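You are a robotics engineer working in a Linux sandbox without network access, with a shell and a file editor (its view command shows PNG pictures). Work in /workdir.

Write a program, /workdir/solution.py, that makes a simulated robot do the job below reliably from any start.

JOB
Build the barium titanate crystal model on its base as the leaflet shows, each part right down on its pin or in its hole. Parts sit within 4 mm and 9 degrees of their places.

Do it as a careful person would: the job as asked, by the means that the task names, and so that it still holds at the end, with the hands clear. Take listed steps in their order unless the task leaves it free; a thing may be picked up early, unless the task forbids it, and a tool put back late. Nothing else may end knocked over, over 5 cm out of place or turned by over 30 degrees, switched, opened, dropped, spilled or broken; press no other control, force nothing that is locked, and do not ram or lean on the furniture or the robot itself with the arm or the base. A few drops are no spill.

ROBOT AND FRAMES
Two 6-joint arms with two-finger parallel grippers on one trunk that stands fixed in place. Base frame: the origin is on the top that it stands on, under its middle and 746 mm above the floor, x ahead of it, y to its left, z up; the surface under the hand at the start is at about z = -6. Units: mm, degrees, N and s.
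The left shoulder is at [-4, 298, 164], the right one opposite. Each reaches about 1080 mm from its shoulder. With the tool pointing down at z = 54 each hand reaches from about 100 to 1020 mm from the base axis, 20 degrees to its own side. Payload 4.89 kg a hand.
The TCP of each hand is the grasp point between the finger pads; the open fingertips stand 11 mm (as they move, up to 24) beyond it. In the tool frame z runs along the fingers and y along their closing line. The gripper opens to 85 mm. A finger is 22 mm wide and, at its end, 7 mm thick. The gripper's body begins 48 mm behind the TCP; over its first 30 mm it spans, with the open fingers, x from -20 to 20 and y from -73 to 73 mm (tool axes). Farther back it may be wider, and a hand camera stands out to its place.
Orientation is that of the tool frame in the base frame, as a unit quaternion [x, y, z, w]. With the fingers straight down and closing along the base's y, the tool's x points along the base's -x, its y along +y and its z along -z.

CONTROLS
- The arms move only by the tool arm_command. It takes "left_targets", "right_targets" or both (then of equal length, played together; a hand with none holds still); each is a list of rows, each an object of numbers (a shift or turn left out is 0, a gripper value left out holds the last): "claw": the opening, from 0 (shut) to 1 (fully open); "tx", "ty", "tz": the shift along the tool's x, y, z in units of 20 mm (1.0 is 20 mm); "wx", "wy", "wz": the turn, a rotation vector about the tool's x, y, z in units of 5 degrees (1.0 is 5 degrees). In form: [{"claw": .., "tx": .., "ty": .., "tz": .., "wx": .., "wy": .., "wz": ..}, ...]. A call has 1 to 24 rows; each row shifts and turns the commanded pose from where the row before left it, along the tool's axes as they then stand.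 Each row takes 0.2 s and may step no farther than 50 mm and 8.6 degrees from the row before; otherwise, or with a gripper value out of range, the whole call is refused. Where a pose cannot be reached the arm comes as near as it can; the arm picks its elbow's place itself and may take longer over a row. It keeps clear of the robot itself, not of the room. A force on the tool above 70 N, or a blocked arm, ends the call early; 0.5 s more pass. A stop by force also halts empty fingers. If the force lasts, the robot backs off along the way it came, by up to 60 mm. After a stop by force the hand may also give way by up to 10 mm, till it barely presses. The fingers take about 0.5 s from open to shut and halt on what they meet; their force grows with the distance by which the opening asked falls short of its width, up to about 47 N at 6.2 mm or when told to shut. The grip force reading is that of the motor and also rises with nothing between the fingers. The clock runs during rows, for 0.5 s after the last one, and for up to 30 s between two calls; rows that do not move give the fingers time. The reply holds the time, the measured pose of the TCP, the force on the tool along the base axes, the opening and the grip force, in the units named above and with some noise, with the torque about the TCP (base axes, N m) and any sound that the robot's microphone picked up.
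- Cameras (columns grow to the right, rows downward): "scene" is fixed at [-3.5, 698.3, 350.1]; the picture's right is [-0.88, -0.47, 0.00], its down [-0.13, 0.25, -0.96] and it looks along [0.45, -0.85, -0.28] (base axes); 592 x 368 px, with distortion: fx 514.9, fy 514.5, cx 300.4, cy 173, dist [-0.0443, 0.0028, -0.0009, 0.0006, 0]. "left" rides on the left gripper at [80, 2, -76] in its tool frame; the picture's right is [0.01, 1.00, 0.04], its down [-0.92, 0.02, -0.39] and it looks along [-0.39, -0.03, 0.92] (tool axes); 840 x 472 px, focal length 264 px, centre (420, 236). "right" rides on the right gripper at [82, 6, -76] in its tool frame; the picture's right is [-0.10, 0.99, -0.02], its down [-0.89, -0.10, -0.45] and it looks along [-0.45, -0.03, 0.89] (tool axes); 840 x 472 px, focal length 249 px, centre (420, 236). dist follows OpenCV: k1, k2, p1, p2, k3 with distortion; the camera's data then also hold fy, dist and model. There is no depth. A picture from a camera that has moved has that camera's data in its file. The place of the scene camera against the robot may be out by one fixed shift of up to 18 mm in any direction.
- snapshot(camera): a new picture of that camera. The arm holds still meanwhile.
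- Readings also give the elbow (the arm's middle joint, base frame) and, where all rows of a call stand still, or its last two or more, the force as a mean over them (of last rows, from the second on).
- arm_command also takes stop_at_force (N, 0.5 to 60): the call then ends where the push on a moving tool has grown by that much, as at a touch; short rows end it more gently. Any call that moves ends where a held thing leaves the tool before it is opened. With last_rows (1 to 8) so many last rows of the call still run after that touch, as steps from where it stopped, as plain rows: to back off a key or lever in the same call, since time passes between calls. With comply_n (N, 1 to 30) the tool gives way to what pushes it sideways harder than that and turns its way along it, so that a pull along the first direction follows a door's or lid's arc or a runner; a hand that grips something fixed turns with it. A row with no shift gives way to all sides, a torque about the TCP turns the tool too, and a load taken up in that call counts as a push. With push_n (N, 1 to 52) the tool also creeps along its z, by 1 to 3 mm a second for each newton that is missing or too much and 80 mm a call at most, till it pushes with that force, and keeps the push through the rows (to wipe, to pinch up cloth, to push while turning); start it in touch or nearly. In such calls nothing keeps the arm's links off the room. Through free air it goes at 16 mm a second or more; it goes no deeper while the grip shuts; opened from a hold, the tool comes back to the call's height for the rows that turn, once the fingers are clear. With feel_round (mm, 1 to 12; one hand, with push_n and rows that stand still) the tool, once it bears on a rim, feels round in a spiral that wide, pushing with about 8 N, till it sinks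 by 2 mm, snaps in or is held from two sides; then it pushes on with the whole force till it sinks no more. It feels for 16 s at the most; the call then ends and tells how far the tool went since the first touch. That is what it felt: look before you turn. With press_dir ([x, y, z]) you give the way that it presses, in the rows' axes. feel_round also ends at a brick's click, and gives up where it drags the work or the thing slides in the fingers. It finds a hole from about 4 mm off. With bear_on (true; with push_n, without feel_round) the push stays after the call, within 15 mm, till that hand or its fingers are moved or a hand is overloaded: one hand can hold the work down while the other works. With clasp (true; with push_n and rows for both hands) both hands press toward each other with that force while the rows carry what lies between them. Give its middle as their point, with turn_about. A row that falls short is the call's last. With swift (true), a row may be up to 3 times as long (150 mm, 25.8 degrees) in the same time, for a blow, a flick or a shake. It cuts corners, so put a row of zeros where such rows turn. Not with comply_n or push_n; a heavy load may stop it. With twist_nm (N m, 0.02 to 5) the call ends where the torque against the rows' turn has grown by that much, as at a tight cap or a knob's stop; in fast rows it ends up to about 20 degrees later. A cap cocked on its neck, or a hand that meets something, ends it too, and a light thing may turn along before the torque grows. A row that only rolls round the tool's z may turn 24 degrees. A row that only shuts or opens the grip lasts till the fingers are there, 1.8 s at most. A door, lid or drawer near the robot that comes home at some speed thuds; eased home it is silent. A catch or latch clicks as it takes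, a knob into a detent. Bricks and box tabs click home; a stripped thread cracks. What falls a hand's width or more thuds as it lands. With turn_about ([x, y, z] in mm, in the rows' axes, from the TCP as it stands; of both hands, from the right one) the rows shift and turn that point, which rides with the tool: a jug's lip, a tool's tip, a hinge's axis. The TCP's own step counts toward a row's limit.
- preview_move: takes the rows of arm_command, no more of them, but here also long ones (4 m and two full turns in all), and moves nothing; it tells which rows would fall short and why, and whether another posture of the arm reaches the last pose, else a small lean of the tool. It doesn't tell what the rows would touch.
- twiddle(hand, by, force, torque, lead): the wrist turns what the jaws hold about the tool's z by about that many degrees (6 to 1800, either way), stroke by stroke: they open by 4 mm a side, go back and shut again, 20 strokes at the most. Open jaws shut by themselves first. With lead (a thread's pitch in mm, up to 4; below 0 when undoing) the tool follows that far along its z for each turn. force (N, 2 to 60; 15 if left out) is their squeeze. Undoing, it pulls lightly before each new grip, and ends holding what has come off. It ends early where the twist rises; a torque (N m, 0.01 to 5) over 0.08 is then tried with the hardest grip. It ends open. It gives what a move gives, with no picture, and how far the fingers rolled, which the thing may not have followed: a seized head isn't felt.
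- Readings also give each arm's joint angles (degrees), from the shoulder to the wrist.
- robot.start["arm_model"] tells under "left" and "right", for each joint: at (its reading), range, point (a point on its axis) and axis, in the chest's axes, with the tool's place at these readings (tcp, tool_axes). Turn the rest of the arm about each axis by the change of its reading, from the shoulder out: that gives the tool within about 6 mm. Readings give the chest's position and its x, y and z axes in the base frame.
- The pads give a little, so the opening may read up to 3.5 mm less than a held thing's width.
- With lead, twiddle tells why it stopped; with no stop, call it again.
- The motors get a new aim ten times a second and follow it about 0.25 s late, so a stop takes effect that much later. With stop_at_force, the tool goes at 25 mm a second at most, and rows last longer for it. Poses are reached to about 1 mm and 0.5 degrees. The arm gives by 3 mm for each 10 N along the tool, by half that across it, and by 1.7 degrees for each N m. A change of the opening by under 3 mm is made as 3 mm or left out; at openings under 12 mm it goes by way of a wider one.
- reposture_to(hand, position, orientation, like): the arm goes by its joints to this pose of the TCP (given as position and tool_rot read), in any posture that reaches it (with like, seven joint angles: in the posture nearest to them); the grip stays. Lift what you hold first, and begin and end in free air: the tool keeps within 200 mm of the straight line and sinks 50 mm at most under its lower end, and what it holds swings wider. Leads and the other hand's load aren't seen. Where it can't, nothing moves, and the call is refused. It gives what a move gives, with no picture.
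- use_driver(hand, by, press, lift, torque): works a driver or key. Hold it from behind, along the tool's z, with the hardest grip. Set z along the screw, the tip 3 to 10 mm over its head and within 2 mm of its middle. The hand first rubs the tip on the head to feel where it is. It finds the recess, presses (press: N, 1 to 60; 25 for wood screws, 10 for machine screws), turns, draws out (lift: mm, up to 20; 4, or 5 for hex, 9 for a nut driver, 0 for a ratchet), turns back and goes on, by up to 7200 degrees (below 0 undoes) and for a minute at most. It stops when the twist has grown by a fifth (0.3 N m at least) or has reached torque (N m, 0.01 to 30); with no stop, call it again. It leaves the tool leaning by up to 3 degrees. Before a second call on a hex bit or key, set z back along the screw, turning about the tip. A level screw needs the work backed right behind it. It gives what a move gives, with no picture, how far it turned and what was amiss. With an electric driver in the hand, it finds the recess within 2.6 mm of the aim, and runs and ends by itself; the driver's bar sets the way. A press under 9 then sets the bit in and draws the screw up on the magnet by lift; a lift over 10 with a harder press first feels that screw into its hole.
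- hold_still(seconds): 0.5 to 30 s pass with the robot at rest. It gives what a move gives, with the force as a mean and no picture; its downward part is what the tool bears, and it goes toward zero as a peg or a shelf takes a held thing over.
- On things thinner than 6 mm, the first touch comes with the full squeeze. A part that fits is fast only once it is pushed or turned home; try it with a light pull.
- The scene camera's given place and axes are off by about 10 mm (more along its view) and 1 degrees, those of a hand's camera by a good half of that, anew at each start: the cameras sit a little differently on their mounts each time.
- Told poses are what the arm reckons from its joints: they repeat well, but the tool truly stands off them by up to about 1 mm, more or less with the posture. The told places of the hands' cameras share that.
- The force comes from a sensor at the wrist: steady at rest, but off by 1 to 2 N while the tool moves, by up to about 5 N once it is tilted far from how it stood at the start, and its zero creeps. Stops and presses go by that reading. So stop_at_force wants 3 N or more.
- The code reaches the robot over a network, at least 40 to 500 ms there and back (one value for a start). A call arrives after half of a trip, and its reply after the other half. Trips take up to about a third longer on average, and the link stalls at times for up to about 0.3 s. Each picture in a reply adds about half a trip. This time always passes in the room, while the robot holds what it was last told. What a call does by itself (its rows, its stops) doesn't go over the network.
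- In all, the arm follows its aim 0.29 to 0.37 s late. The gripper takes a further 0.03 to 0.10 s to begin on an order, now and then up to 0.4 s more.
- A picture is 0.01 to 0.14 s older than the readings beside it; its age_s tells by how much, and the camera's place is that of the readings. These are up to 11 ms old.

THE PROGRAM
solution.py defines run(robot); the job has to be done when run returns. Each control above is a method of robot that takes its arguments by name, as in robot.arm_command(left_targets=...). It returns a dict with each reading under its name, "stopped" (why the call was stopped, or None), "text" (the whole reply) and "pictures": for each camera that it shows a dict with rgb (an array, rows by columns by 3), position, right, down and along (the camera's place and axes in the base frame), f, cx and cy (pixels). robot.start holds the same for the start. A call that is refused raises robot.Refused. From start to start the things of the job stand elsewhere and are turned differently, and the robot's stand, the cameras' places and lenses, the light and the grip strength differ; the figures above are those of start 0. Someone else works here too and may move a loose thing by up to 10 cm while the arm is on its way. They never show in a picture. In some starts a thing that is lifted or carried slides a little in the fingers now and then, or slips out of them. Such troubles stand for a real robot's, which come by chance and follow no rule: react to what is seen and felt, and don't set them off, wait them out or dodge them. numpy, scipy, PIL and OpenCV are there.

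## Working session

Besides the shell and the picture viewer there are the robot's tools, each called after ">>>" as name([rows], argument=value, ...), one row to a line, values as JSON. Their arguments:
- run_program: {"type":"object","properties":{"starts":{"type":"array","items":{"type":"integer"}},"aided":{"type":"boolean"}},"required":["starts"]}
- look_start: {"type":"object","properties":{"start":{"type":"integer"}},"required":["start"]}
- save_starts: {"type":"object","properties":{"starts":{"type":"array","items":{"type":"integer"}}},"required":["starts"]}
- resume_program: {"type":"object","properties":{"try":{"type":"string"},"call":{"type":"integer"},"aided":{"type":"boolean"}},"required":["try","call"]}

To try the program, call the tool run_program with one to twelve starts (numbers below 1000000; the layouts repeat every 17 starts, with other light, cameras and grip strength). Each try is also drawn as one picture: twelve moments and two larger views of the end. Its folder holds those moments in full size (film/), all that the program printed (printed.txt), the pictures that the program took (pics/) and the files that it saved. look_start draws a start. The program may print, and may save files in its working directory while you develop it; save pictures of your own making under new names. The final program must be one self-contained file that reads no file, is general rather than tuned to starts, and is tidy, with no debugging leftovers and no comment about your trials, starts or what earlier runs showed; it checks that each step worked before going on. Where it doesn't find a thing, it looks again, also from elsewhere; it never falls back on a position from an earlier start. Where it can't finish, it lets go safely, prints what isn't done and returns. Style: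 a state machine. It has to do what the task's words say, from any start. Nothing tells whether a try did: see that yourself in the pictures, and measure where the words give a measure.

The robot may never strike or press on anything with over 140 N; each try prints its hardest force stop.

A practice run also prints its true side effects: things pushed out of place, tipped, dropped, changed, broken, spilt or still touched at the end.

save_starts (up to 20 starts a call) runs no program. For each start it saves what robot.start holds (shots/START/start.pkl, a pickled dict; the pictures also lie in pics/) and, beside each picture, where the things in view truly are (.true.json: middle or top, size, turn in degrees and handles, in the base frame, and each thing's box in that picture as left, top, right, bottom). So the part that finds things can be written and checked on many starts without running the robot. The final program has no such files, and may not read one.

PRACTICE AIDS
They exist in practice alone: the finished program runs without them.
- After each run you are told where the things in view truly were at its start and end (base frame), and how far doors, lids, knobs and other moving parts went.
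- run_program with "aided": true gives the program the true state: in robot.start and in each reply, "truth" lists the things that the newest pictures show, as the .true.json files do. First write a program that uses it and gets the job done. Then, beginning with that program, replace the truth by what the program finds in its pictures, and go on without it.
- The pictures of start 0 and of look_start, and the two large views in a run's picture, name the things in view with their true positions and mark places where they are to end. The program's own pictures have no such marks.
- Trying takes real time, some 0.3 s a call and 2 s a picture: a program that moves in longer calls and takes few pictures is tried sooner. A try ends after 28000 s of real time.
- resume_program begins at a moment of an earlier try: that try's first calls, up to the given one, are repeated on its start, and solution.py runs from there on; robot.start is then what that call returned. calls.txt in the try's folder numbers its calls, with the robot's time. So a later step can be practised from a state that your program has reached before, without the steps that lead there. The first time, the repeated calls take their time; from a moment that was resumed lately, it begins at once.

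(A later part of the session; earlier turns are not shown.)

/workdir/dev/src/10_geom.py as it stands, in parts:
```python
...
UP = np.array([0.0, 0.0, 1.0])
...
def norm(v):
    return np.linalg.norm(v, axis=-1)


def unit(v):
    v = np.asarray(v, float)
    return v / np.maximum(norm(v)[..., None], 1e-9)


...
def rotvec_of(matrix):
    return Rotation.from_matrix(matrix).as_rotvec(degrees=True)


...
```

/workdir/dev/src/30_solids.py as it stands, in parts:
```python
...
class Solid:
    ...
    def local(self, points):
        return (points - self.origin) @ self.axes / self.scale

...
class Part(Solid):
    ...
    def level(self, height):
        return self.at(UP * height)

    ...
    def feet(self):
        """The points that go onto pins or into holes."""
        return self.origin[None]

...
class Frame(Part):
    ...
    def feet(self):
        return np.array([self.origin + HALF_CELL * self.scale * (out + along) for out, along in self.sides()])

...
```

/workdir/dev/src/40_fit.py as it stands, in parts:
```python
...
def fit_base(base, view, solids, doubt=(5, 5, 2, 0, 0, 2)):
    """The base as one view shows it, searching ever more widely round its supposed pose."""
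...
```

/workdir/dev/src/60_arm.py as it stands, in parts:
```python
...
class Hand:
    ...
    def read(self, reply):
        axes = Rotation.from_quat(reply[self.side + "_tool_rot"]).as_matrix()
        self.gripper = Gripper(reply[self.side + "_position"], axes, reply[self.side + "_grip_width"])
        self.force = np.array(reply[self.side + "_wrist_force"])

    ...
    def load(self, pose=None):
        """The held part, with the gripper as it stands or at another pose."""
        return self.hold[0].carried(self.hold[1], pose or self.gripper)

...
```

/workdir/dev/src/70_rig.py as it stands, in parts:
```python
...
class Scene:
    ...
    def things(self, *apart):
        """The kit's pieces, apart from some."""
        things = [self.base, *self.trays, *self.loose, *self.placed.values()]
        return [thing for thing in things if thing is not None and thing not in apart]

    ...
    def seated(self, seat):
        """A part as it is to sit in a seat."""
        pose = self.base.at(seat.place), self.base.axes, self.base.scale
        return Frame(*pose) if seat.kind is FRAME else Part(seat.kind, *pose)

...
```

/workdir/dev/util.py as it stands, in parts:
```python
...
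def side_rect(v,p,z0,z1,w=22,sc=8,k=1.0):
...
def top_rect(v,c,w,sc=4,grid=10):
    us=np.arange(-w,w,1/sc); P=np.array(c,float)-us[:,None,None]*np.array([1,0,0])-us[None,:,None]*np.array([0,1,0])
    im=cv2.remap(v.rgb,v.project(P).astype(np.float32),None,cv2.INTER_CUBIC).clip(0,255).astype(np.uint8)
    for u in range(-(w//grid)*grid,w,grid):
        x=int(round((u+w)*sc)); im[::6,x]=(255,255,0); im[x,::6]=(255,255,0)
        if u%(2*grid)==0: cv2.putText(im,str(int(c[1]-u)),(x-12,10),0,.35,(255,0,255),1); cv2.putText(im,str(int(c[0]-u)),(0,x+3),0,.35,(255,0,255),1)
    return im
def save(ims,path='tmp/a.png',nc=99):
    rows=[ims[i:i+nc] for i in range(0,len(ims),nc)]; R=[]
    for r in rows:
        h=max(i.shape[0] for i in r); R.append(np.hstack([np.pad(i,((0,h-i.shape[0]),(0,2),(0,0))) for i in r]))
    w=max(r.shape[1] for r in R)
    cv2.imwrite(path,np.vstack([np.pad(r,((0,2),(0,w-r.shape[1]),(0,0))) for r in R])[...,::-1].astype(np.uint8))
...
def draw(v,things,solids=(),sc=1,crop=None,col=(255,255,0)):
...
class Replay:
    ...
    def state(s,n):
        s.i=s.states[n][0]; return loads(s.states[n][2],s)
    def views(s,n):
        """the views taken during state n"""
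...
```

>>> run_program(starts=[0,3,5])

```text
start 0: the program ran to its end; ended at 297 s after 139 calls; force stops 0; side effects: cell high is still touched; picture: runs/007_start0/film.png
truly, at the start (base frame, mm): crystal model base middle [344.0, -85.0, 12.0], turned -90.0 degrees; green ball middle [235.0, 273.0, 20.0], turned -36.0 degrees; green ball middle [289.0, 253.0, 20.0], turned -168.0 degrees; corner rod middle [245.0, -411.0, 59.0], turned -99.0 degrees; green ball middle [217.0, 212.0, 20.0], turned 51.0 degrees; green ball middle [318.0, 184.0, 20.0], turned 60.0 degrees; corner rod middle [299.0, -413.0, 59.0], turned -134.0 degrees; green ball middle [306.0, 138.0, 20.0], turned -27.0 degrees; corner rod middle [350.0, -392.0, 59.0], turned 59.0 degrees; green ball middle [307.0, 69.0, 20.0], turned -97.0 degrees; corner rod middle [426.0, -401.0, 60.0], turned -94.0 degrees; stalked red ball middle [242.0, -466.0, 47.0], turned 173.0 degrees; stalked red ball middle [291.0, -452.0, 47.0], turned -66.0 degrees; stalked red ball middle [337.0, -452.0, 47.0], turned -102.0 degrees; stalked red ball middle [412.0, -475.0, 47.0], turned 101.0 degrees; drilled red ball middle [375.0, 281.0, 17.0], turned 122.0 degrees
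truly, at the end (base frame, mm): crystal model base middle [345.0, -85.0, 12.0], turned -90.0 degrees; green ball middle [235.0, 273.0, 20.0], turned -36.0 degrees; green ball middle [338.0, 259.0, 321.0], turned 178.0 degrees; corner rod middle [245.0, -411.0, 59.0], turned -99.0 degrees; green ball middle [217.0, 212.0, 20.0], turned 51.0 degrees; green ball middle [318.0, 184.0, 20.0], turned 60.0 degrees; corner rod middle [299.0, -413.0, 59.0], turned -134.0 degrees; green ball middle [403.0, -144.0, 31.0], turned -59.0 degrees; green ball middle [306.0, 138.0, 20.0], turned -27.0 degrees; corner rod middle [350.0, -392.0, 59.0], turned 59.0 degrees; green ball middle [404.0, -27.0, 31.0], turned 37.0 degrees; green ball middle [287.0, -26.0, 31.0], turned -97.0 degrees; corner rod middle [426.0, -401.0, 60.0], turned -94.0 degrees; stalked red ball middle [242.0, -466.0, 47.0], turned 173.0 degrees; stalked red ball middle [291.0, -452.0, 47.0], turned -66.0 degrees; stalked red ball middle [337.0, -452.0, 47.0], turned -102.0 degrees
insert: the green ball did not go right down
insert: the green ball did not go right down
carry: there is no free way to the seat of the green ball
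carry: there is no free way to the seat of the green ball
carry: there is no free way to the seat of the green ball
carry: there is no free way to the seat of the green ball
carry: there is no free way to the seat of the green ball
carry: there is no free way to the seat of the green ball
carry: there is no free way to the seat of the green ball
carry: there is no free way to the seat of the green ball
Not fitted: green ball, stalked red ball, stalked red ball, stalked red ball, stalked red ball, blue centre ball, drilled red ball, corner rod, corner rod, corner rod, corner rod, square frame, green ball, green ball, green ball, green ball

start 3: the program ran to its end; ended at 52 s after 15 calls; force stops 0; side effects: none; picture: runs/007_start3/film.png
truly, at the start (base frame, mm): crystal model base middle [372.0, 19.0, 11.0], turned -97.0 degrees; green ball middle [282.0, 410.0, 19.0], turned 150.0 degrees; green ball middle [332.0, 392.0, 19.0], turned -32.0 degrees; corner rod middle [256.0, -283.0, 56.0], turned 37.0 degrees; green ball middle [255.0, 355.0, 19.0], turned -84.0 degrees; green ball middle [342.0, 337.0, 19.0], turned -145.0 degrees; corner rod middle [278.0, -301.0, 56.0], turned -83.0 degrees; green ball middle [276.0, 259.0, 19.0], turned -78.0 degrees; green ball middle [324.0, 289.0, 19.0], turned 170.0 degrees; corner rod middle [344.0, -328.0, 56.0], turned 19.0 degrees; green ball middle [261.0, 213.0, 19.0], turned 176.0 degrees; green ball middle [331.0, 186.0, 19.0], turned -127.0 degrees; corner rod middle [409.0, -284.0, 56.0], turned -134.0 degrees; stalked red ball middle [247.0, -363.0, 48.0], turned -91.0 degrees; stalked red ball middle [283.0, -366.0, 46.0], turned -45.0 degrees; stalked red ball middle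 [360.0, -364.0, 48.0], turned -91.0 degrees
truly, at the end (base frame, mm): crystal model base middle [372.0, 19.0, 11.0], turned -97.0 degrees; green ball middle [282.0, 410.0, 19.0], turned 150.0 degrees; green ball middle [332.0, 392.0, 19.0], turned -32.0 degrees; corner rod middle [256.0, -283.0, 56.0], turned 37.0 degrees; green ball middle [255.0, 355.0, 19.0], turned -84.0 degrees; green ball middle [342.0, 337.0, 19.0], turned -145.0 degrees; corner rod middle [278.0, -301.0, 56.0], turned -83.0 degrees; green ball middle [276.0, 259.0, 19.0], turned -78.0 degrees; green ball middle [324.0, 289.0, 19.0], turned 170.0 degrees; corner rod middle [344.0, -328.0, 56.0], turned 19.0 degrees; green ball middle [261.0, 213.0, 19.0], turned 176.0 degrees; green ball middle [331.0, 186.0, 19.0], turned -127.0 degrees; corner rod middle [409.0, -284.0, 56.0], turned -134.0 degrees; stalked red ball middle [247.0, -363.0, 48.0], turned -91.0 degrees; stalked red ball middle [283.0, -366.0, 46.0], turned -45.0 degrees; stalked red ball middle [360.0, -364.0, 48.0], turned -91.0 degrees
prepare: the left camera can't be calibrated
approach: no drilled red ball is within reach
survey: there is no place to look from
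survey: there is no place to look from
survey: there is no place to look from
survey: there is no place to look from
survey: there is no place to look from
survey: there is no place to look from
survey: there is no place to look from
Not fitted: drilled red ball, green ball, green ball, green ball, green ball, stalked red ball, stalked red ball, stalked red ball, stalked red ball, blue centre ball, drilled red ball, corner rod, corner rod, corner rod, corner rod, square frame, green ball, green ball, green ball, green ball

start 5: the program ran to its end; ended at 673 s after 370 calls; force stops 0; side effects: cell frame is still touched; picture: runs/007_start5/film.png
truly, at the start (base frame, mm): crystal model base middle [302.0, -35.0, 17.0], turned -81.0 degrees; green ball middle [431.0, -370.0, 25.0], turned -178.0 degrees; green ball middle [381.0, -387.0, 25.0], turned -130.0 degrees; corner rod middle [397.0, 276.0, 65.0], turned -140.0 degrees; green ball middle [417.0, -321.0, 25.0], turned -128.0 degrees; green ball middle [362.0, -319.0, 25.0], turned 174.0 degrees; corner rod middle [325.0, 284.0, 67.0], turned 100.0 degrees; green ball middle [384.0, -263.0, 25.0], turned -43.0 degrees; green ball middle [335.0, -264.0, 25.0], turned 0.0 degrees; corner rod middle [266.0, 274.0, 67.0], turned 100.0 degrees; green ball middle [396.0, -207.0, 25.0], turned 16.0 degrees; green ball middle [323.0, -194.0, 25.0], turned -161.0 degrees; corner rod middle [206.0, 264.0, 67.0], turned 100.0 degrees; stalked red ball middle [350.0, 368.0, 53.0], turned 180.0 degrees; stalked red ball middle [314.0, 348.0, 55.0], turned 100.0 degrees; stalked red ball middle [255.0, 338.0, 55.0], turned 100.0 degrees
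truly, at the end (base frame, mm): crystal model base middle [302.0, -35.0, 17.0], turned -81.0 degrees; green ball middle [431.0, -370.0, 25.0], turned -178.0 degrees; green ball middle [371.0, -85.0, 36.0], turned -139.0 degrees; corner rod middle [371.0, -85.0, 94.0], turned -140.0 degrees; green ball middle [234.0, 16.0, 36.0], turned -98.0 degrees; green ball middle [362.0, -319.0, 25.0], turned 174.0 degrees; corner rod middle [353.0, 34.0, 94.0], turned 100.0 degrees; green ball middle [384.0, -263.0, 25.0], turned -43.0 degrees; green ball middle [252.0, -103.0, 36.0], turned 15.0 degrees; corner rod middle [234.0, 16.0, 94.0], turned 100.0 degrees; green ball middle [396.0, -207.0, 25.0], turned 16.0 degrees; green ball middle [353.0, 34.0, 36.0], turned -161.0 degrees; corner rod middle [252.0, -102.0, 94.0], turned 54.0 degrees; stalked red ball middle [362.0, -25.0, 66.0], turned 180.0 degrees; stalked red ball middle [293.0, 25.0, 66.0], turned 114.0 degrees; stalked red ball middle [311.0, -94.0, 66.0], turned 144.0 degrees
insert: the square frame can't be made out in the fingers
insert: the square frame can't be made out in the fingers
insert: the square frame can't be made out in the fingers
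insert: the square frame can't be made out in the fingers
insert: the square frame can't be made out in the fingers
insert: the square frame can't be made out in the fingers
insert: the square frame can't be made out in the fingers
insert: the square frame can't be made out in the fingers
align: the square frame can't be made out in the fingers
Not fitted: square frame, green ball, green ball, green ball, green ball
```

```bash
cd /workdir; cat tmp/fake.log; grep -v "^\[[0-9]*\] \(left\|right\)" runs/007_start3/out.txt | head -14; grep -v "^\[[0-9]*\] \(left\|right\) .*None" runs/007_start0/out.txt | grep -v "^   \|==" | cut -c1-190 | head -110
```

```text
views 4 views 4 approach: no stalked red ball is within reach
Not fitted: stalked red ball, blue centre ball, drilled red ball, corner rod, corner rod, corner rod, corner rod, square frame, green ball, green ball, green ball, green ball
1 sim 210 calls 90 cpu 13
views 4 views 4 The model is built.
3 sim 543 calls 221 cpu 35
views 4 views 4 approach: no stalked red ball is within reach
Not fitted: stalked red ball, blue centre ball, drilled red ball, corner rod, corner rod, corner rod, corner rod, square frame, green ball, green ball, green ball, green ball
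4 sim 224 calls 92 cpu 13
views 4 views 4 The model is built.
5 sim 537 calls 216 cpu 37
views 4 views 4 The model is built.
6 sim 538 calls 221 cpu 37
views 4 views 4 approach: no stalked red ball is within reach
Not fitted: stalked red ball, blue centre ball, drilled red ball, corner rod, corner rod, corner rod, corner rod, square frame, green ball, green ball, green ball, green ball
8 sim 218 calls 91 cpu 14
views 4 views 2 approach: no square frame is within reach
Not fitted: square frame, green ball, green ball, green ball, green ball
9 sim 387 calls 159 cpu 29
views 4 views 4 The model is built.
10 sim 525 calls 214 cpu 320
views 4 views 4 The model is built.
11 sim 535 calls 212 cpu 35
views 4 views 4 The model is built.
13 sim 544 calls 221 cpu 40
views 4 views 4 approach: no stalked red ball is within reach
Not fitted: stalked red ball, blue centre ball, drilled red ball, corner rod, corner rod, corner rod, corner rod, square frame, green ball, green ball, green ball, green ball
15 sim 214 calls 87 cpu 16
views 4 views 4 The model is built.
16 sim 540 calls 215 cpu 39
[0] == PREPARE 0 #0 cpu 0
[6] leaflet 0.69 [505.92 117.08  -4.74] -2.00 [-300.  300.]
[6] wall 0.01 644.00 87
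[6] wall 0.03 560.00 -89
[6] layout [368.39  14.83  15.  ] 0.94 [array([211.3 , 150.24,   4.66]), array([ 327.16, -264.61,    4.66])]
[6] !! the left camera can't be calibrated
[6] == RECOVER 0 #1 cpu 1
[6] == APPROACH 0 #2 cpu 1
[6] !! no drilled red ball is within reach
[6] == RECOVER 0 #3 cpu 1
[6] == SURVEY 0 #4 cpu 1
[14] shaft stalked red ball [ 276.83 -369.45   80.03] 0.42 110
[14] shaft stalked red ball [ 429.44 -358.49   72.97] 0.45 181
[14] shaft stalked red ball [ 357.29 -369.07   75.38] 0.43 141
[6] leaflet 0.74 [490.64 -42.05  -6.42] 2.00 [-300.  300.]
[6] wall 0.01 632.00 91
[6] wall 0.02 560.00 -89
[6] layout [350. -80.  15.] 1.02 [array([299.5 , 184.77,   3.78]), array([ 356.56, -355.64,    3.78])]
[14] calibrated 1.00 5 [344.67 -84.83  14.7 ] 0.98 [ -0.96   0.35 -11.07   0.7    0.25  -0.1 ]
[14] leaflet 0.81 [502.67 -24.83  -5.81] 0.00 [-300.  188.]
[14] wall 0.02 642.00 91
[14] wall 0.02 554.00 -89
[14] layout [344.67 -84.83  14.7 ] 0.98 [array([312.36, 171.64,   3.95]), array([ 351.78, -348.99,    3.95])]
[24] calibrated 1.00 5 [344.22 -84.97  14.1 ] 0.98 [-2.64 -7.38 -2.64 -0.27  0.13 -0.01]
[24] leaflet 0.86 [496.15 -26.61  -6.42] 2.00 [-300.  180.]
[24] wall 0.01 644.00 92
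[24] wall 0.02 558.00 -89
[24] layout [344.22 -84.97  14.1 ] 0.98 [array([312.36, 171.61,   3.35]), array([ 341.51, -351.58,    3.35])]
[32] shaft stalked red ball [ 411.72 -475.22   76.83] 0.60 169
[32] shaft stalked red ball [ 240.87 -466.91   76.58] 0.57 122
[32] shaft stalked red ball [ 290.75 -452.42   76.53] 0.78 125
[32] shaft stalked red ball [ 336.75 -452.45   76.63] 0.74 189
[32] frame 0.71 893
[32] rod [ 298.71 -412.58    4.09] 0.74 434
[32] rod [ 425.93 -400.44    5.25] 0.68 475
[32] rod [ 244.52 -411.41    3.56] 0.70 351
[32] rod [ 350.01 -391.53    3.89] 0.72 450
[32] tray [ 341.47 -351.38    3.35] 0.87 247
[32] [('Tray', np.float64(0.4877973646727116)), ('RodTray', np.float64(176.2015073815368))] 
[40] shaft blue centre ball [382.42 172.07  63.73] 0.69 270
[40] tray [312.43 171.54   3.35] 0.98 252
[40] [('BallTray', np.float64(0.5713276575958098)), ('RodTray', np.float64(176.2015073815368))] 
[42] sighted drilled red ball [ 0.24  0.22 -0.55] 0.66 64 -30.00 [ 0.  0. -1.] 45.31
[44] sighted drilled red ball [-0.13 -0.62 -1.09] 0.77 64 -30.00 [ 0.  0. -1.] 45.31
[51] base [ 0.47 -0.12  0.36] 0.99 154 [-0.24  0.5   0.06] 1.00 177
[51] load [-0.5   0.43 -1.09] [0.07 0.6  0.01] 0.63 75
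[52] depth [ 0.67  0.16 -0.7 ]
[54] base [0.02 0.15 0.14] 1.00 146 [-0.7   0.59 -0.36] 1.00 152
[54] load [ 1.88  0.28 -0.94] [-1.02  1.77  0.08] 0.73 71
[54] offset [-0.86  0.06  0.02] 2.05
[58] base [ 0.02  0.04 -0.07] 1.00 171 [-0.71  0.42 -0.48] 0.99 186
[58] stayed 0.70 128
[58] offset [-0.25  0.2  -0.87] 1.67
[60] sighted green ball [0.16 0.78 0.18] 0.67 64 0.00 [ 0.  0. -1.] 51.17
[62] sighted green ball [-0.76 -0.12 -0.51] 0.70 64 0.00 [ 0.  0. -1.] 51.17
[68] base [-0.09  0.03 -0.08] 1.00 161 [-0.73  0.4  -0.39] 0.99 191
[68] load [-0.56  0.26 -0.11] [ 0.3   1.39 -0.01] 0.66 79
[69] depth [-0.3   0.03 -0.13]
[71] base [ 0.18 -0.08  0.35] 0.99 144 [-0.6   0.29 -0.36] 0.99 180
[71] load [ 1.16 -0.16  0.02] [-0.25  3.61  0.01] 0.69 74
[71] offset [-0.63 -0.12 -0.57] 3.66
[75] base [-0.33 -0.07 -0.23] 1.00 168 [-0.82  0.44 -0.71] 0.99 185
[75] stayed 0.61 112
[75] offset [ 0.61  0.4  -0.29] 2.98
[77] sighted green ball [ 0.91  0.29 -0.59] 0.83 64 0.00 [ 0.  0. -1.] 51.17
[79] sighted green ball [-0.8   0.43 -0.23] 0.69 64 0.00 [ 0.  0. -1.] 51.17
[87] base [ 0.28 -0.04 -0.15] 0.97 158 [-0.29  0.18 -0.29] 0.99 152
[87] load [ 0.28  0.1  -0.72] [-1.59  2.25  0.01] 0.67 76
[88] left 15 t 190.20 [ 402.14 -143.63   40.24] err [-0.14 -0.27 13.86] [ 0.13 -0.19 -0.  ] F [ 0.1 -0.4  0.4] w 34.50 stopped in row 11 (left hand): the force on the tool changed by as much
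[88] depth [-0.14 -0.27 12.36]
[88] !! the green ball did not go right down
[92] base [-0.04  0.18  0.21] 0.98 156 [-0.54  0.27 -0.07] 0.99 150
[92] load [-0.03 -0.06  0.5 ] [ 1.25  1.01 -0.05] 0.65 77
[93] depth [ 0.42  0.29 -0.64]
[95] base [-0.18 -0.05  0.1 ] 0.97 122 [-0.47  0.09 -0.28] 1.00 118
[95] load [ 2.25  0.07 -1.19] [-0.96  1.27  0.05] 0.81 75
[95] offset [-1.38  0.07  0.35] 1.64
[99] base [ 0.14  0.09 -0.34] 0.97 159 [-0.31  0.13 -0.37] 0.99 151
[99] stayed 0.68 127
[99] offset [0.13 0.6  0.7 ] 0.94
[101] sighted green ball [0.14 0.31 0.12] 0.86 64 0.00 [ 0.  0. -1.] 51.17
[103] sighted green ball [-0.6   0.39 -0.81] 0.52 64 0.00 [ 0.  0. -1.] 51.17
[110] base [ 0.08 -0.08  0.27] 0.99 116 [-0.46  0.03 -0.32] 1.00 159
[110] load [ 0.01  0.4  -0.92] [-2.61  1.01 -0.02] 0.76 84
[111] depth [ 0.2  -0.09  0.24]
[113] base [-0.06 -0.19  0.08] 0.99 84 [-0.56  0.15 -0.62] 0.99 148
[113] load [ 1.82 -0.26 -0.24] [ 1.13  2.7  -0.09] 0.70 84
[113] offset [-0.75  0.22  0.38] 2.71
[117] base [ 0.14 -0.07 -0.13] 0.99 145 [-0.49  0.31 -0.7 ] 0.98 154
[117] stayed 0.70 112
[117] offset [ 0.05  0.08 -1.06] 2.45
[119] sighted green ball [ 0.7   0.65 -1.07] 0.86 64 15.00 [ 0.  0. -1.] 51.17
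[121] sighted green ball [ 0.6  -0.09 -0.65] 0.78 64 15.00 [ 0.  0. -1.] 51.17
[128] base [-0.21  0.59 -0.15] 0.96 113 [-0.5   0.17 -0.23] 0.99 149
[128] load [ 1.52  0.35 -2.22] [-0.3   1.43  0.  ] 0.80 79
[129] left 15 t 271.00 [ 286.5  -142.84   38.42] err [ 0.4   0.14 13.58] [-0.01 -0.05  0.11] F [-0.8 -0.2  0. ] w 33.20 stopped in row 10 (left hand): the force on the tool changed by as muc
[129] depth [ 0.4   0.14 12.08]
[129] !! the green ball did not go right down
[130] !! there is no free way to the seat of the green ball
[131] !! there is no free way to the seat of the green ball
[132] !! there is no free way to the seat of the green ball
[133] !! there is no free way to the seat of the green ball
[134] !! there is no free way to the seat of the green ball
[135] !! there is no free way to the seat of the green ball
[136] !! there is no free way to the seat of the green ball
[137] !! there is no free way to the seat of the green ball
[139] real 330.16
```

```bash
cd /workdir; grep "==" runs/007_start0/out.txt | head -24 | awk '{printf "%s %s %s; ",$3,$4,$5}'; cat > dev/v1.py <<'E'
exec(open('dev/util.py').read())
# overlay of the load: v1.py folder scale w h states...
R=Replay(sys.argv[1]); sc=float(sys.argv[2]); w,h=int(sys.argv[3]),int(sys.argv[4]); ims=[]
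for n in map(int,sys.argv[5:]):
    vs=R.views(n)[-2:]; b=R.state(n+1); p=b.hand.load() if b.hand.hold else b.scene.placed[b.seat]
    for v in vs: ims.append(draw(v,[p,b.scene.base],b.scene.things()+[p],sc=sc*norm(v.eye-p.centre)/120,crop=(p.centre,w,h)))
save(ims,nc=max(1,850//w))
E
python dev/v1.py runs/007_start0 3 210 190 6 7 12 13 18
```

```text
PREPARE 0 #0; SURVEY 0 #1; SURVEY 0 #2; APPROACH 0 #3; GRASP 0 #4; CARRY 0 #5; ALIGN 0 #6; INSERT 0 #7; RELEASE 0 #8; APPROACH 1 #9; GRASP 1 #10; CARRY 1 #11; ALIGN 1 #12; INSERT 1 #13; RELEASE 1 #14; APPROACH 2 #15; GRASP 2 #16; CARRY 2 #17; ALIGN 2 #18; INSERT 2 #19; RECOVER 2 #20; CARRY 2 #21; ALIGN 2 #22; INSERT 2 #23; 
```

View /workdir/tmp/a.png

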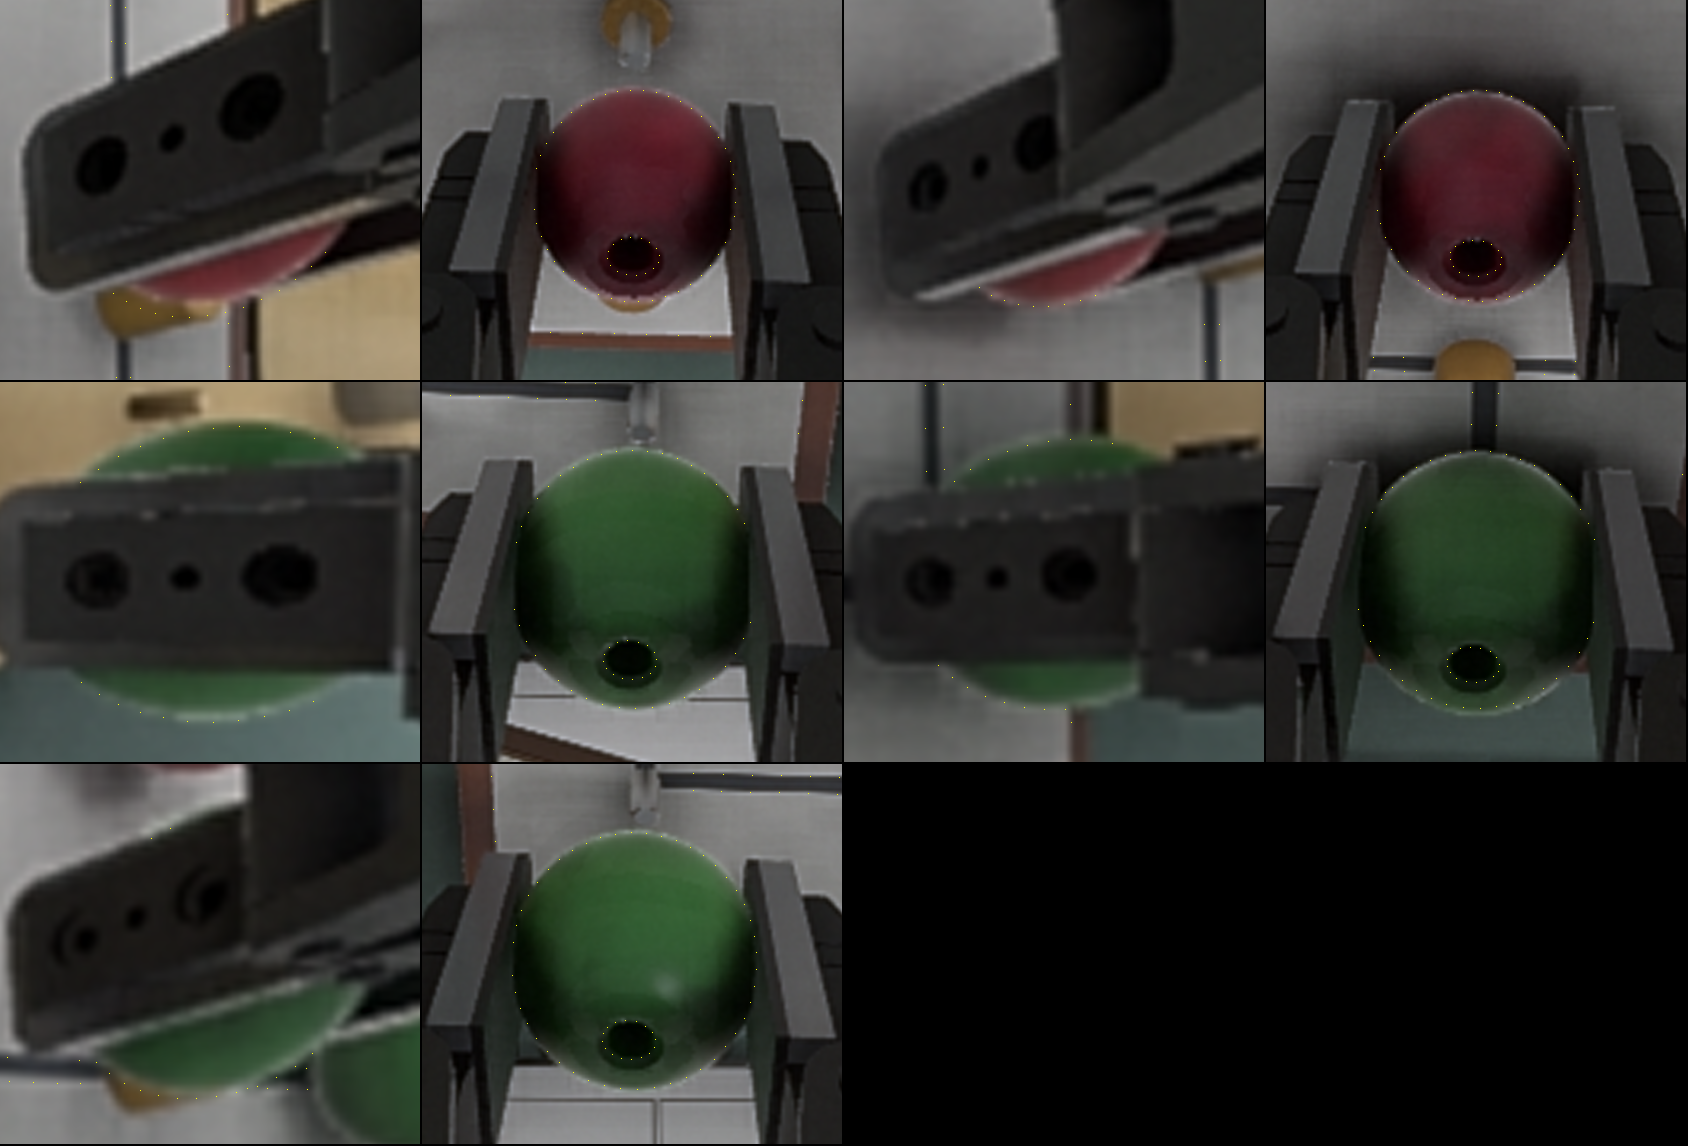

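```bash
cd /workdir; grep  "sighted\|load\|depth\|offset\|bearer\|stayed\|!!\|== ALIGN" runs/007_start5/out.txt | sed 's/\[ 0.  0. -1.\]//' | awk '/sighted/ && !s {printf "\n"} {s=($2=="sighted"); $1=""; printf "%s |", $0}' | sed 's/\[ /[/g; s/sighted [a-z ]*/S/g' | tail -n +7 | cut -c1-1100; python dev/v1.py runs/007_start5 1.6 420 330 96 97
```

```text
 S[0.72 -0.04 -0.27] 0.72 82 0.00 46.10 | == ALIGN 5 #36 cpu 26 | load [-0.19 -0.18 0.73] [0.62 0.18 -0. ] 0.67 170 | depth [0.44 0.04 -0.45] | load [0.05 0.07 -0.03] [0.08 0.12 0. ] 0.74 141 | offset [0.32 0.27 -0.62] 0.40 | stayed 0.73 178 | offset [0.2 0.3 0.04] 0.31 |
 S[-0.58 -0.1 -0.29] 0.61 84 -15.00 46.10 | == ALIGN 6 #42 cpu 29 | load [-3.22 0.81 0.5 ] [-0.34 -1.48 -0. ] 0.73 164 | depth [0.42 -0.36 -0.28] | load [0.05 0.72 -0.16] [-0.11 -0.45 -0. ] 0.74 152 | offset [-0.04 -0.1 -0.05] 0.33 | stayed 0.79 173 | offset [0.15 -0.15 -0.59] 0.50 |
 S[0.34 0.2 0.13] 0.54 81 -45.00 46.10 | == ALIGN 7 #48 cpu 32 | load [1.53 1.7 1. ] [-0.42 1.76 0.03] 0.68 177 | depth [-0.16 0. -0.48] | load [-0.41 -0.4 -0.63] [0.46 -0.85 -0.02] 0.66 158 | offset [-0.62 0.1 0.04] 0.75 | stayed 0.79 185 | offset [-0.29 0.12 0.05] 0.21 |
 S[-0.04 0.64 -0.86] 0.62 91 105.00 [-0.07 0.25 -0.97] 46.10 | == ALIGN 8 #54 cpu 36 | load [-1.38 -0.16 -1.89] [0.23 -1.08 -0.06] 0.71 173 | depth [0.5 0.1 -0.42] | load [0.35 -0.62 -0.25] [0.21 0.01 -0.05] 0.73 154 | offset [0.32 -0.12 -0.33] 0.21 | stayed 0.78 177 | offset [0.19 -0.16 -0.84] 0.17 |
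 S[-0.29 -0.59 -0.24] 0.82 121 0.00 29.04 | == ALIGN 9 #60 cpu 38 | load [-1.26 0.43 0.24] [-0.65 -0.89 0.01] 0.62 222 | bearer [-0.03 -0.07 -0.37] 1.34 0.88 109 | depth [0.29 0.2 -0.16] | load [-0.26 0.15 0.09] [0.04 -0. 0. ] 0.72 211 | offset [0.88 0.28 -0.27] 0.13 | stayed 0.73 259 | offset [0.86 0.23 -0.41] 0.30 |
 S[-0.31 -0.35 -0.08] 0.97 64 -60.00 46.10 | S[0.66 -0.37 -0.91] 0.84 64 -60.00 46.10 | == ALIGN 10 #66 cpu 42 | load [-0.34 -0.7 1.03] [-0.15 3.56 0.03] 0.83 60 | bearer [1.05 0.33 -0.45] 0.44 0.77 257 | depth [-0.09 0.01 -2.04] | load [1.63 0.19 -2.07] [0.46 -0.39 -0.02] 0.83 75 | offset [-0.99 0.72 0.06] 0.69 | stayed 0.70 84 | offset [0.6 0.43 -0.23] 0.58 |
 S[0.17 0.43 -0.21] 0.59 107 0.00 29.04 | == ALIGN 11 #72 cpu 44 | load [0.54 -0.46 1.91] [0.45 0.86 0. ] 0.76 191 | bearer [0.29 0.23 0.33] 1.22 0.67 102 | depth [0.43 -0.18 -1.95] | load [0.03 -0.29 -1.81] [0.07 -0.01 -0. ] 0.77 174 | offset [0.59 0.35 0.07] 0.06 | stayed 0.74 220 | offset [0.63 0.36 -0.25] 0.17 |
 S[-0.11 -0.35 0.14] 0.78 110 0.00 29.04 | == ALIGN 12 #78 cpu 47 | load [-1.25 -0.17 0.52] [0.3 -0.26 -0. ] 0.69 191 | bearer [-0.06 -0.16 -0.67] 1.77 0.82 109 | depth [-0.04 -0.46 -0.57] | load [0.32 -0.15 -0.91] [0.04 0.07 -0. ] 0.79 169 | offset [0.01 -0.73 0.1 ] 0.29 | stayed 0.74 222 | offset [-0.11 -0.63 -0.26] 0.19 |
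 S[-0.17 0.35 -0.1 ] 0.73 108 0.00 29.04 | == ALIGN 13 #84 cpu 51 | load [-0.28 0.12 0.69] [0.05 0.86 -0. ] 0.67 195 | bearer [-0.06 -0.37 0.7 ] 2.16 0.62 77 | depth [0.7 0.39 -0.49] | load [-0.62 0.29 -0.09] [-0.14 -1.52 0. ] 0.58 220 | offset [-0.42 0.19 -0.5 ] 1.28 | stayed 0.63 219 | offset [-0.09 0.1 -0.27] 0.27 |
 S[0.51 1. -0.09] 0.81 107 45.00 29.04 | == ALIGN 14 #90 cpu 55 | load [0.43 -0.66 -1.49] [0.27 0.31 0. ] 0.70 204 | bearer [0.28 0.49 -0.55] 0.36 0.69 109 | depth [0.32 -0.21 -0.04] | load [0.08 0.18 -0.04] [0.08 0.19 0. ] 0.73 192 | offset [0.64 0.58 -0. ] 0.11 | stayed 0.68 222 | offset [0.63 0.56 0.49] 0.10 |
 S[-0.03 -0.2 0.02] 0.75 229 -81.65 21.52 | S[0.17 0.04 -0.12] 0.74 216 -81.65 21.52 | == ALIGN 15 #96 cpu 59 | load [-0.13 0.23 1.63] [0.45 0.07 -0. ] 0.62 294 | bearer [1.05 2.19 -1.26] 1.36 0.64 98 | bearer [0.43 0.59 -0.4 ] 0.58 0.60 186 | bearer [-0.23 2.47 0.17] 1.39 0.71 214 | bearer [0.01 -1.39 -0.21] 1.43 0.65 146 | depth [-0.17 0.14 -1.18] | load [-0.19 0.3 -0.37] [-0.07 0.22 0. ] 0.50 323 | load [-0.2 0.26 -0.44] [-0.66 0.1 0. ] 0.48 323 | !! the square frame can't be made out in the fingers | == ALIGN 15 #100 cpu 62 | load [-0.5 -0.06 0.56] [0.18 0.09 -0. ] 0.60 296 | bearer [0.86 0.83 -0.57] 0.42 0.74 99 | bearer [2.07 -2.41 -0.14] 1.82 0.58 197 | bearer [0.14 1.27 0.44] 0.58 0.71 210 | bearer [0.06 -0.97 -0.43] 0.83 0.63 148 | depth [0.06 -0.49 -1.11] | load [0.37 0.3 -0.77] [-0.6 0.16 0.01] 0.50 322 | load [0.2 0.28 -0.41] [-0.46 -0.24 0. ] 0.48 323 | !! the square frame can't be made out in the fingers | == ALIGN 15 #104 cpu 66 | load [0.16 0.11 -0.59] [-0.37 -0.18 0. ] 0.59 296 | bearer [0.8 2.21 -0.67] 1.27 0.73 103 | bearer [1.22 -0.65 -0.14] 0.76 0.62 192 | bearer
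```

View /workdir/tmp/a.png

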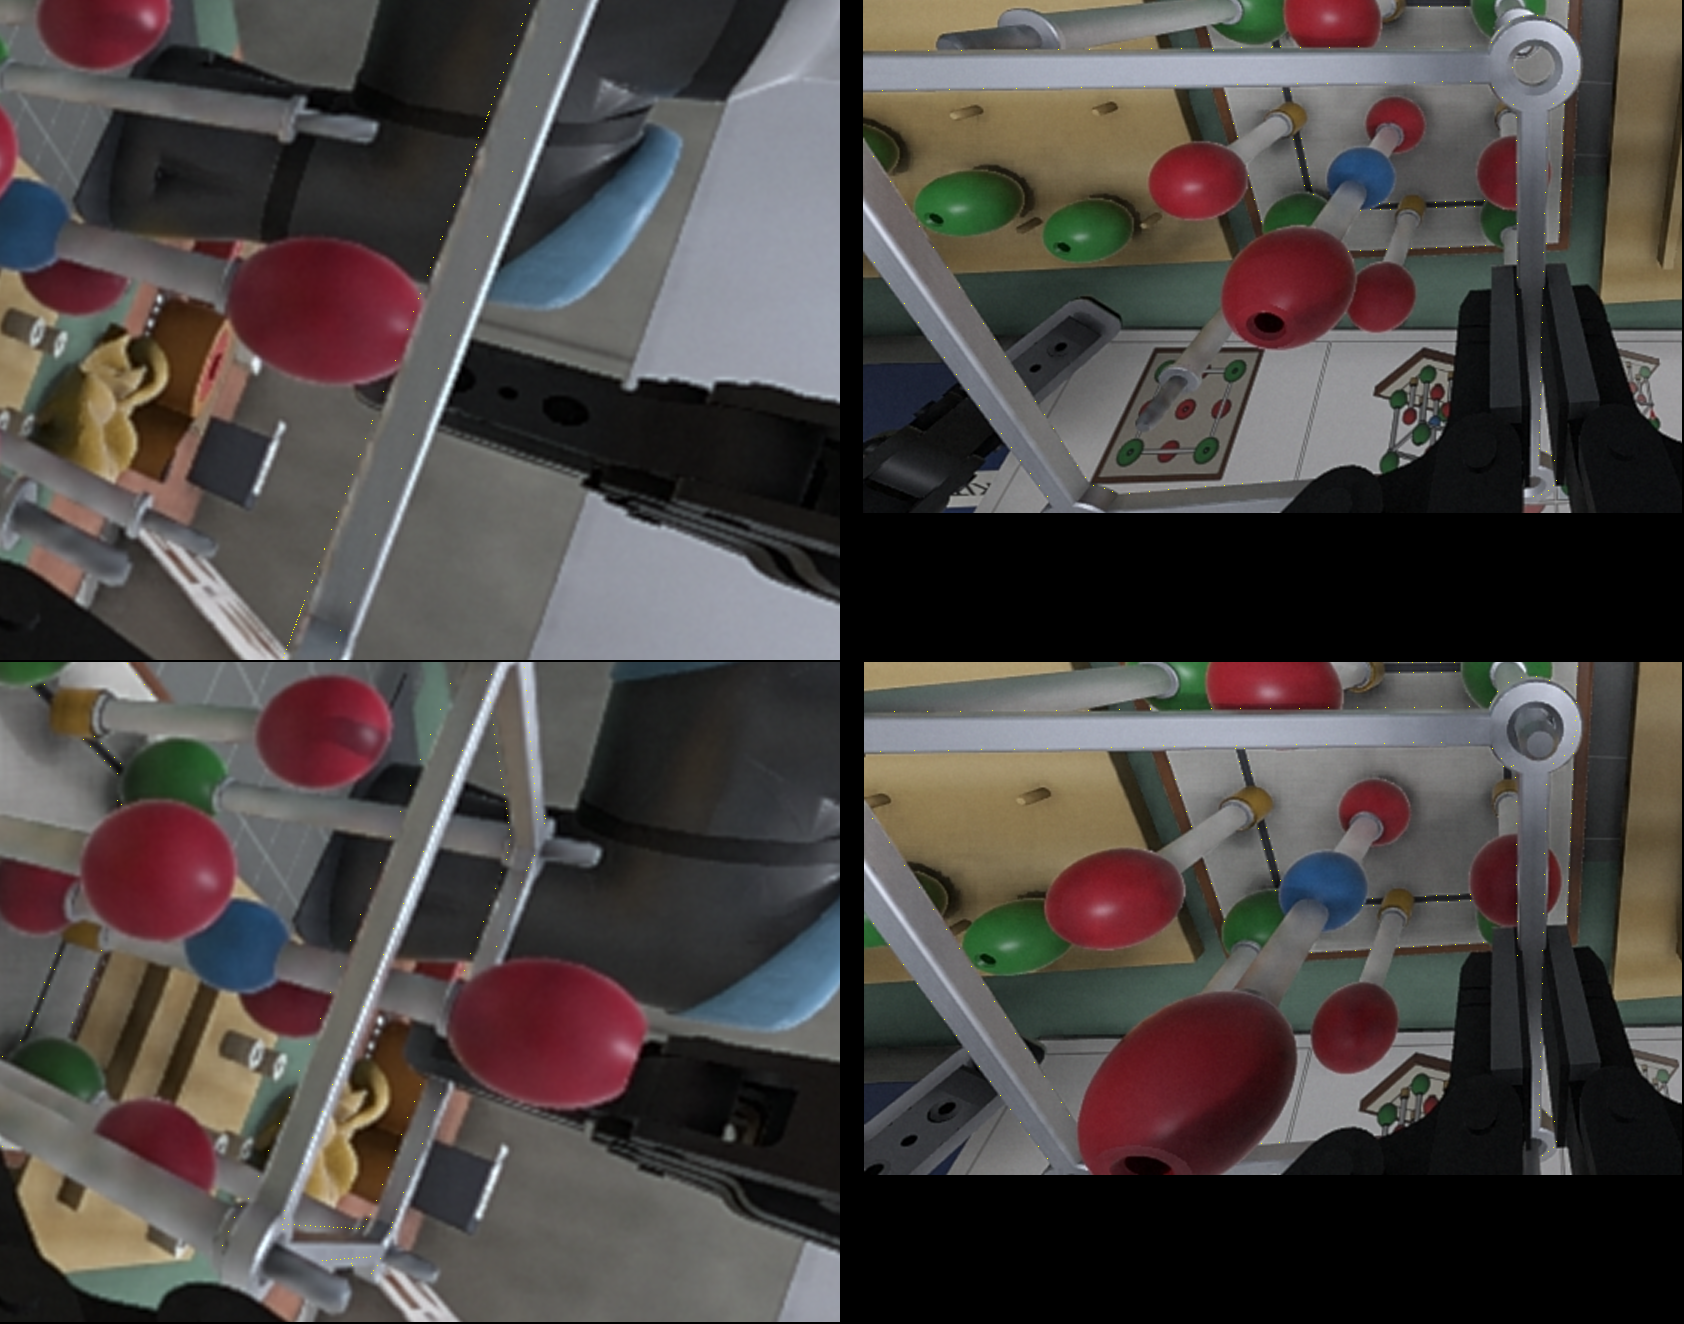

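```bash
cd /workdir; cat >> dev/util.py <<'E'
def stereo_of(R,n):
    """registered last two views of state n, and the builder after it"""
    vs=R.views(n)[-2:]; b=R.state(n+1); p=b.hand.load() if b.hand.hold else b.scene.placed[b.seat]
    vs.sort(key=lambda v:v.side==b.hand.side)
    th=fit_base(b.scene.base,vs[0],[*b.scene.things(b.scene.base),p]); vs[0].offset=b.scene.base.origin-th.thing.origin
    return vs,b,p
E
cat > dev/t13.py <<'E'
exec(open('dev/util.py').read())
R=Replay('runs/007_start5'); ims=[]
# camera pose vs earlier reading
d=[]
for n in range(3,100):
    for v in R.views(n):
        g=v.grippers[v.side=='right']
        if v.side=='left': d.append(np.r_[g.local(v.told_eye),rotvec_of(v.told_axes@g.axes)])
d=np.array(d); print(d.mean(0),d.std(0),abs(d-d.mean(0)).max(0))
vs,b,p=stereo_of(R,97)
f=b.scene.seated(b.seat)
for ft in f.feet(): ims.append(side_rect(vs[0],ft,-14,22,w=20,sc=10,k=f.scale))
ft=min(f.feet(),key=lambda x:norm(x-vs[1].eye)); ims.append(top_rect(vs[1],ft+[0,0,4],18,sc=10,grid=2))
for n in (6,12,18):
    vs,b,p=stereo_of(R,n); ims.append(top_rect(vs[1],p.centre+UP*p.kind.length/2*p.scale,12,sc=15,grid=2)); print(vs[1].eye-p.centre)
save(ims,nc=4)
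E
python dev/t13.py
```

```text
[ 83.23  -1.64 -74.37  19.94  13.95 -89.55] [0.16 0.16 0.2  0.06 0.07 0.04] [0.41 0.48 0.53 0.14 0.17 0.12]
[-80.28  -0.79  96.06]
[-80.02  -1.16  89.49]
[-80.66  -0.95  89.38]
```

View /workdir/tmp/a.png

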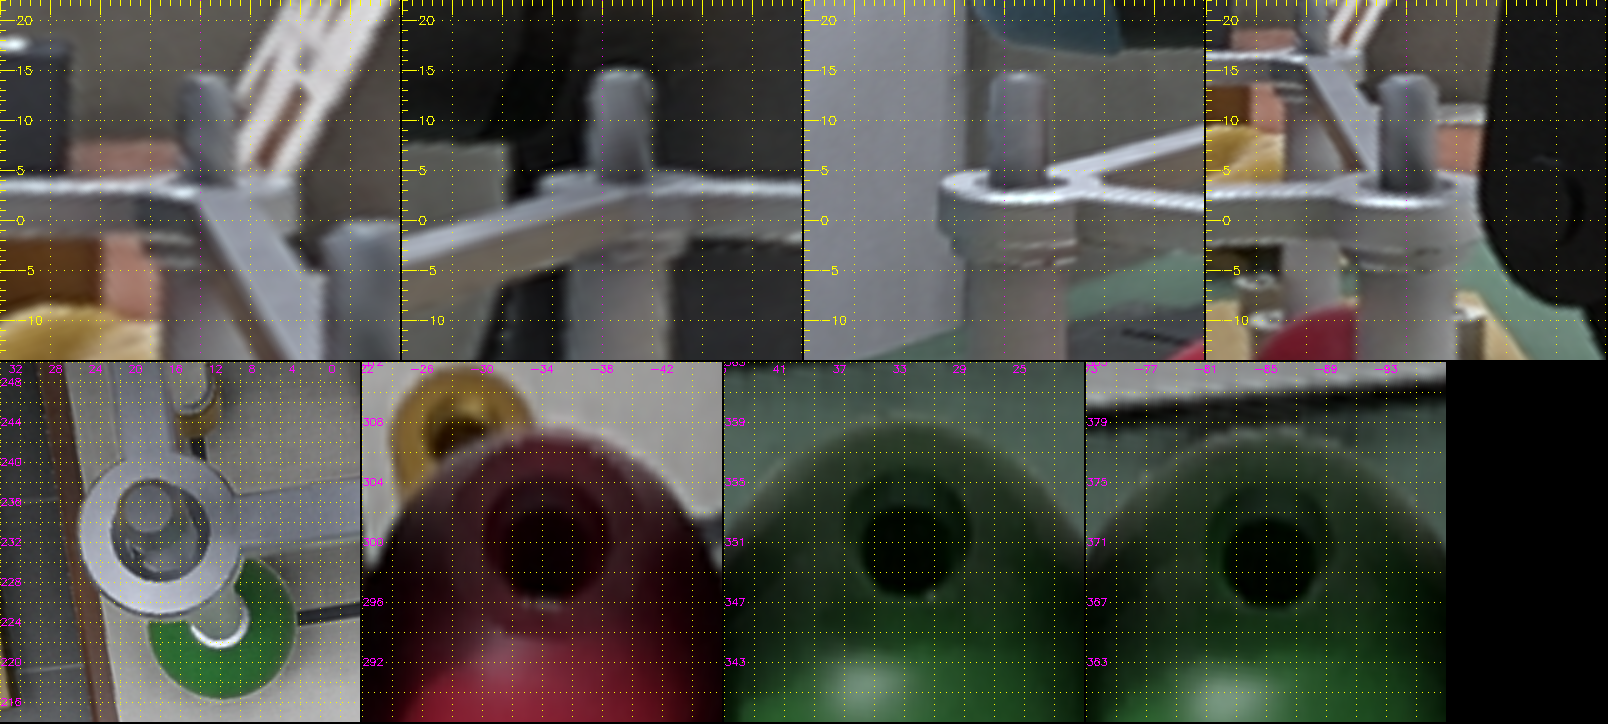

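```bash
cd /workdir; cat > dev/t14.py <<'E'
exec(open('dev/util.py').read())
R=Replay('runs/007_start5'); ims=[]
for n in (36,48,60,72,78,90):
    vs,b,p=stereo_of(R,n); ims.append(side_rect(vs[0],p.origin,-4,22,w=10,sc=12,k=p.scale))
    d=vs[0].eye-p.origin; print(n,p.kind.name,'elev %.0f'%np.degrees(np.arcsin(unit(d)[2])),end='; ')
for n in (38,62,74,80,86,92):
    vs,b,p=stereo_of(R,n); L=int(p.kind.length); ims.append(side_rect(vs[0],p.origin,L-22,L+4,w=10,sc=12,k=p.scale))
    d=vs[0].eye-p.level(L); print(n,p.kind.name,'elev %.0f'%np.degrees(np.arcsin(unit(d)[2])),end='; ')
save(ims,nc=6)
E
python dev/t14.py
```

```text
36 stalked red ball elev 32; 48 stalked red ball elev 42; 60 blue centre ball elev 27; 72 corner rod elev 28; 78 corner rod elev 27; 90 corner rod elev 27; 38 stalked red ball elev 18; 62 blue centre ball elev 1; 74 corner rod elev 6; 80 corner rod elev 6; 86 corner rod elev 32; 92 corner rod elev 6; 
```

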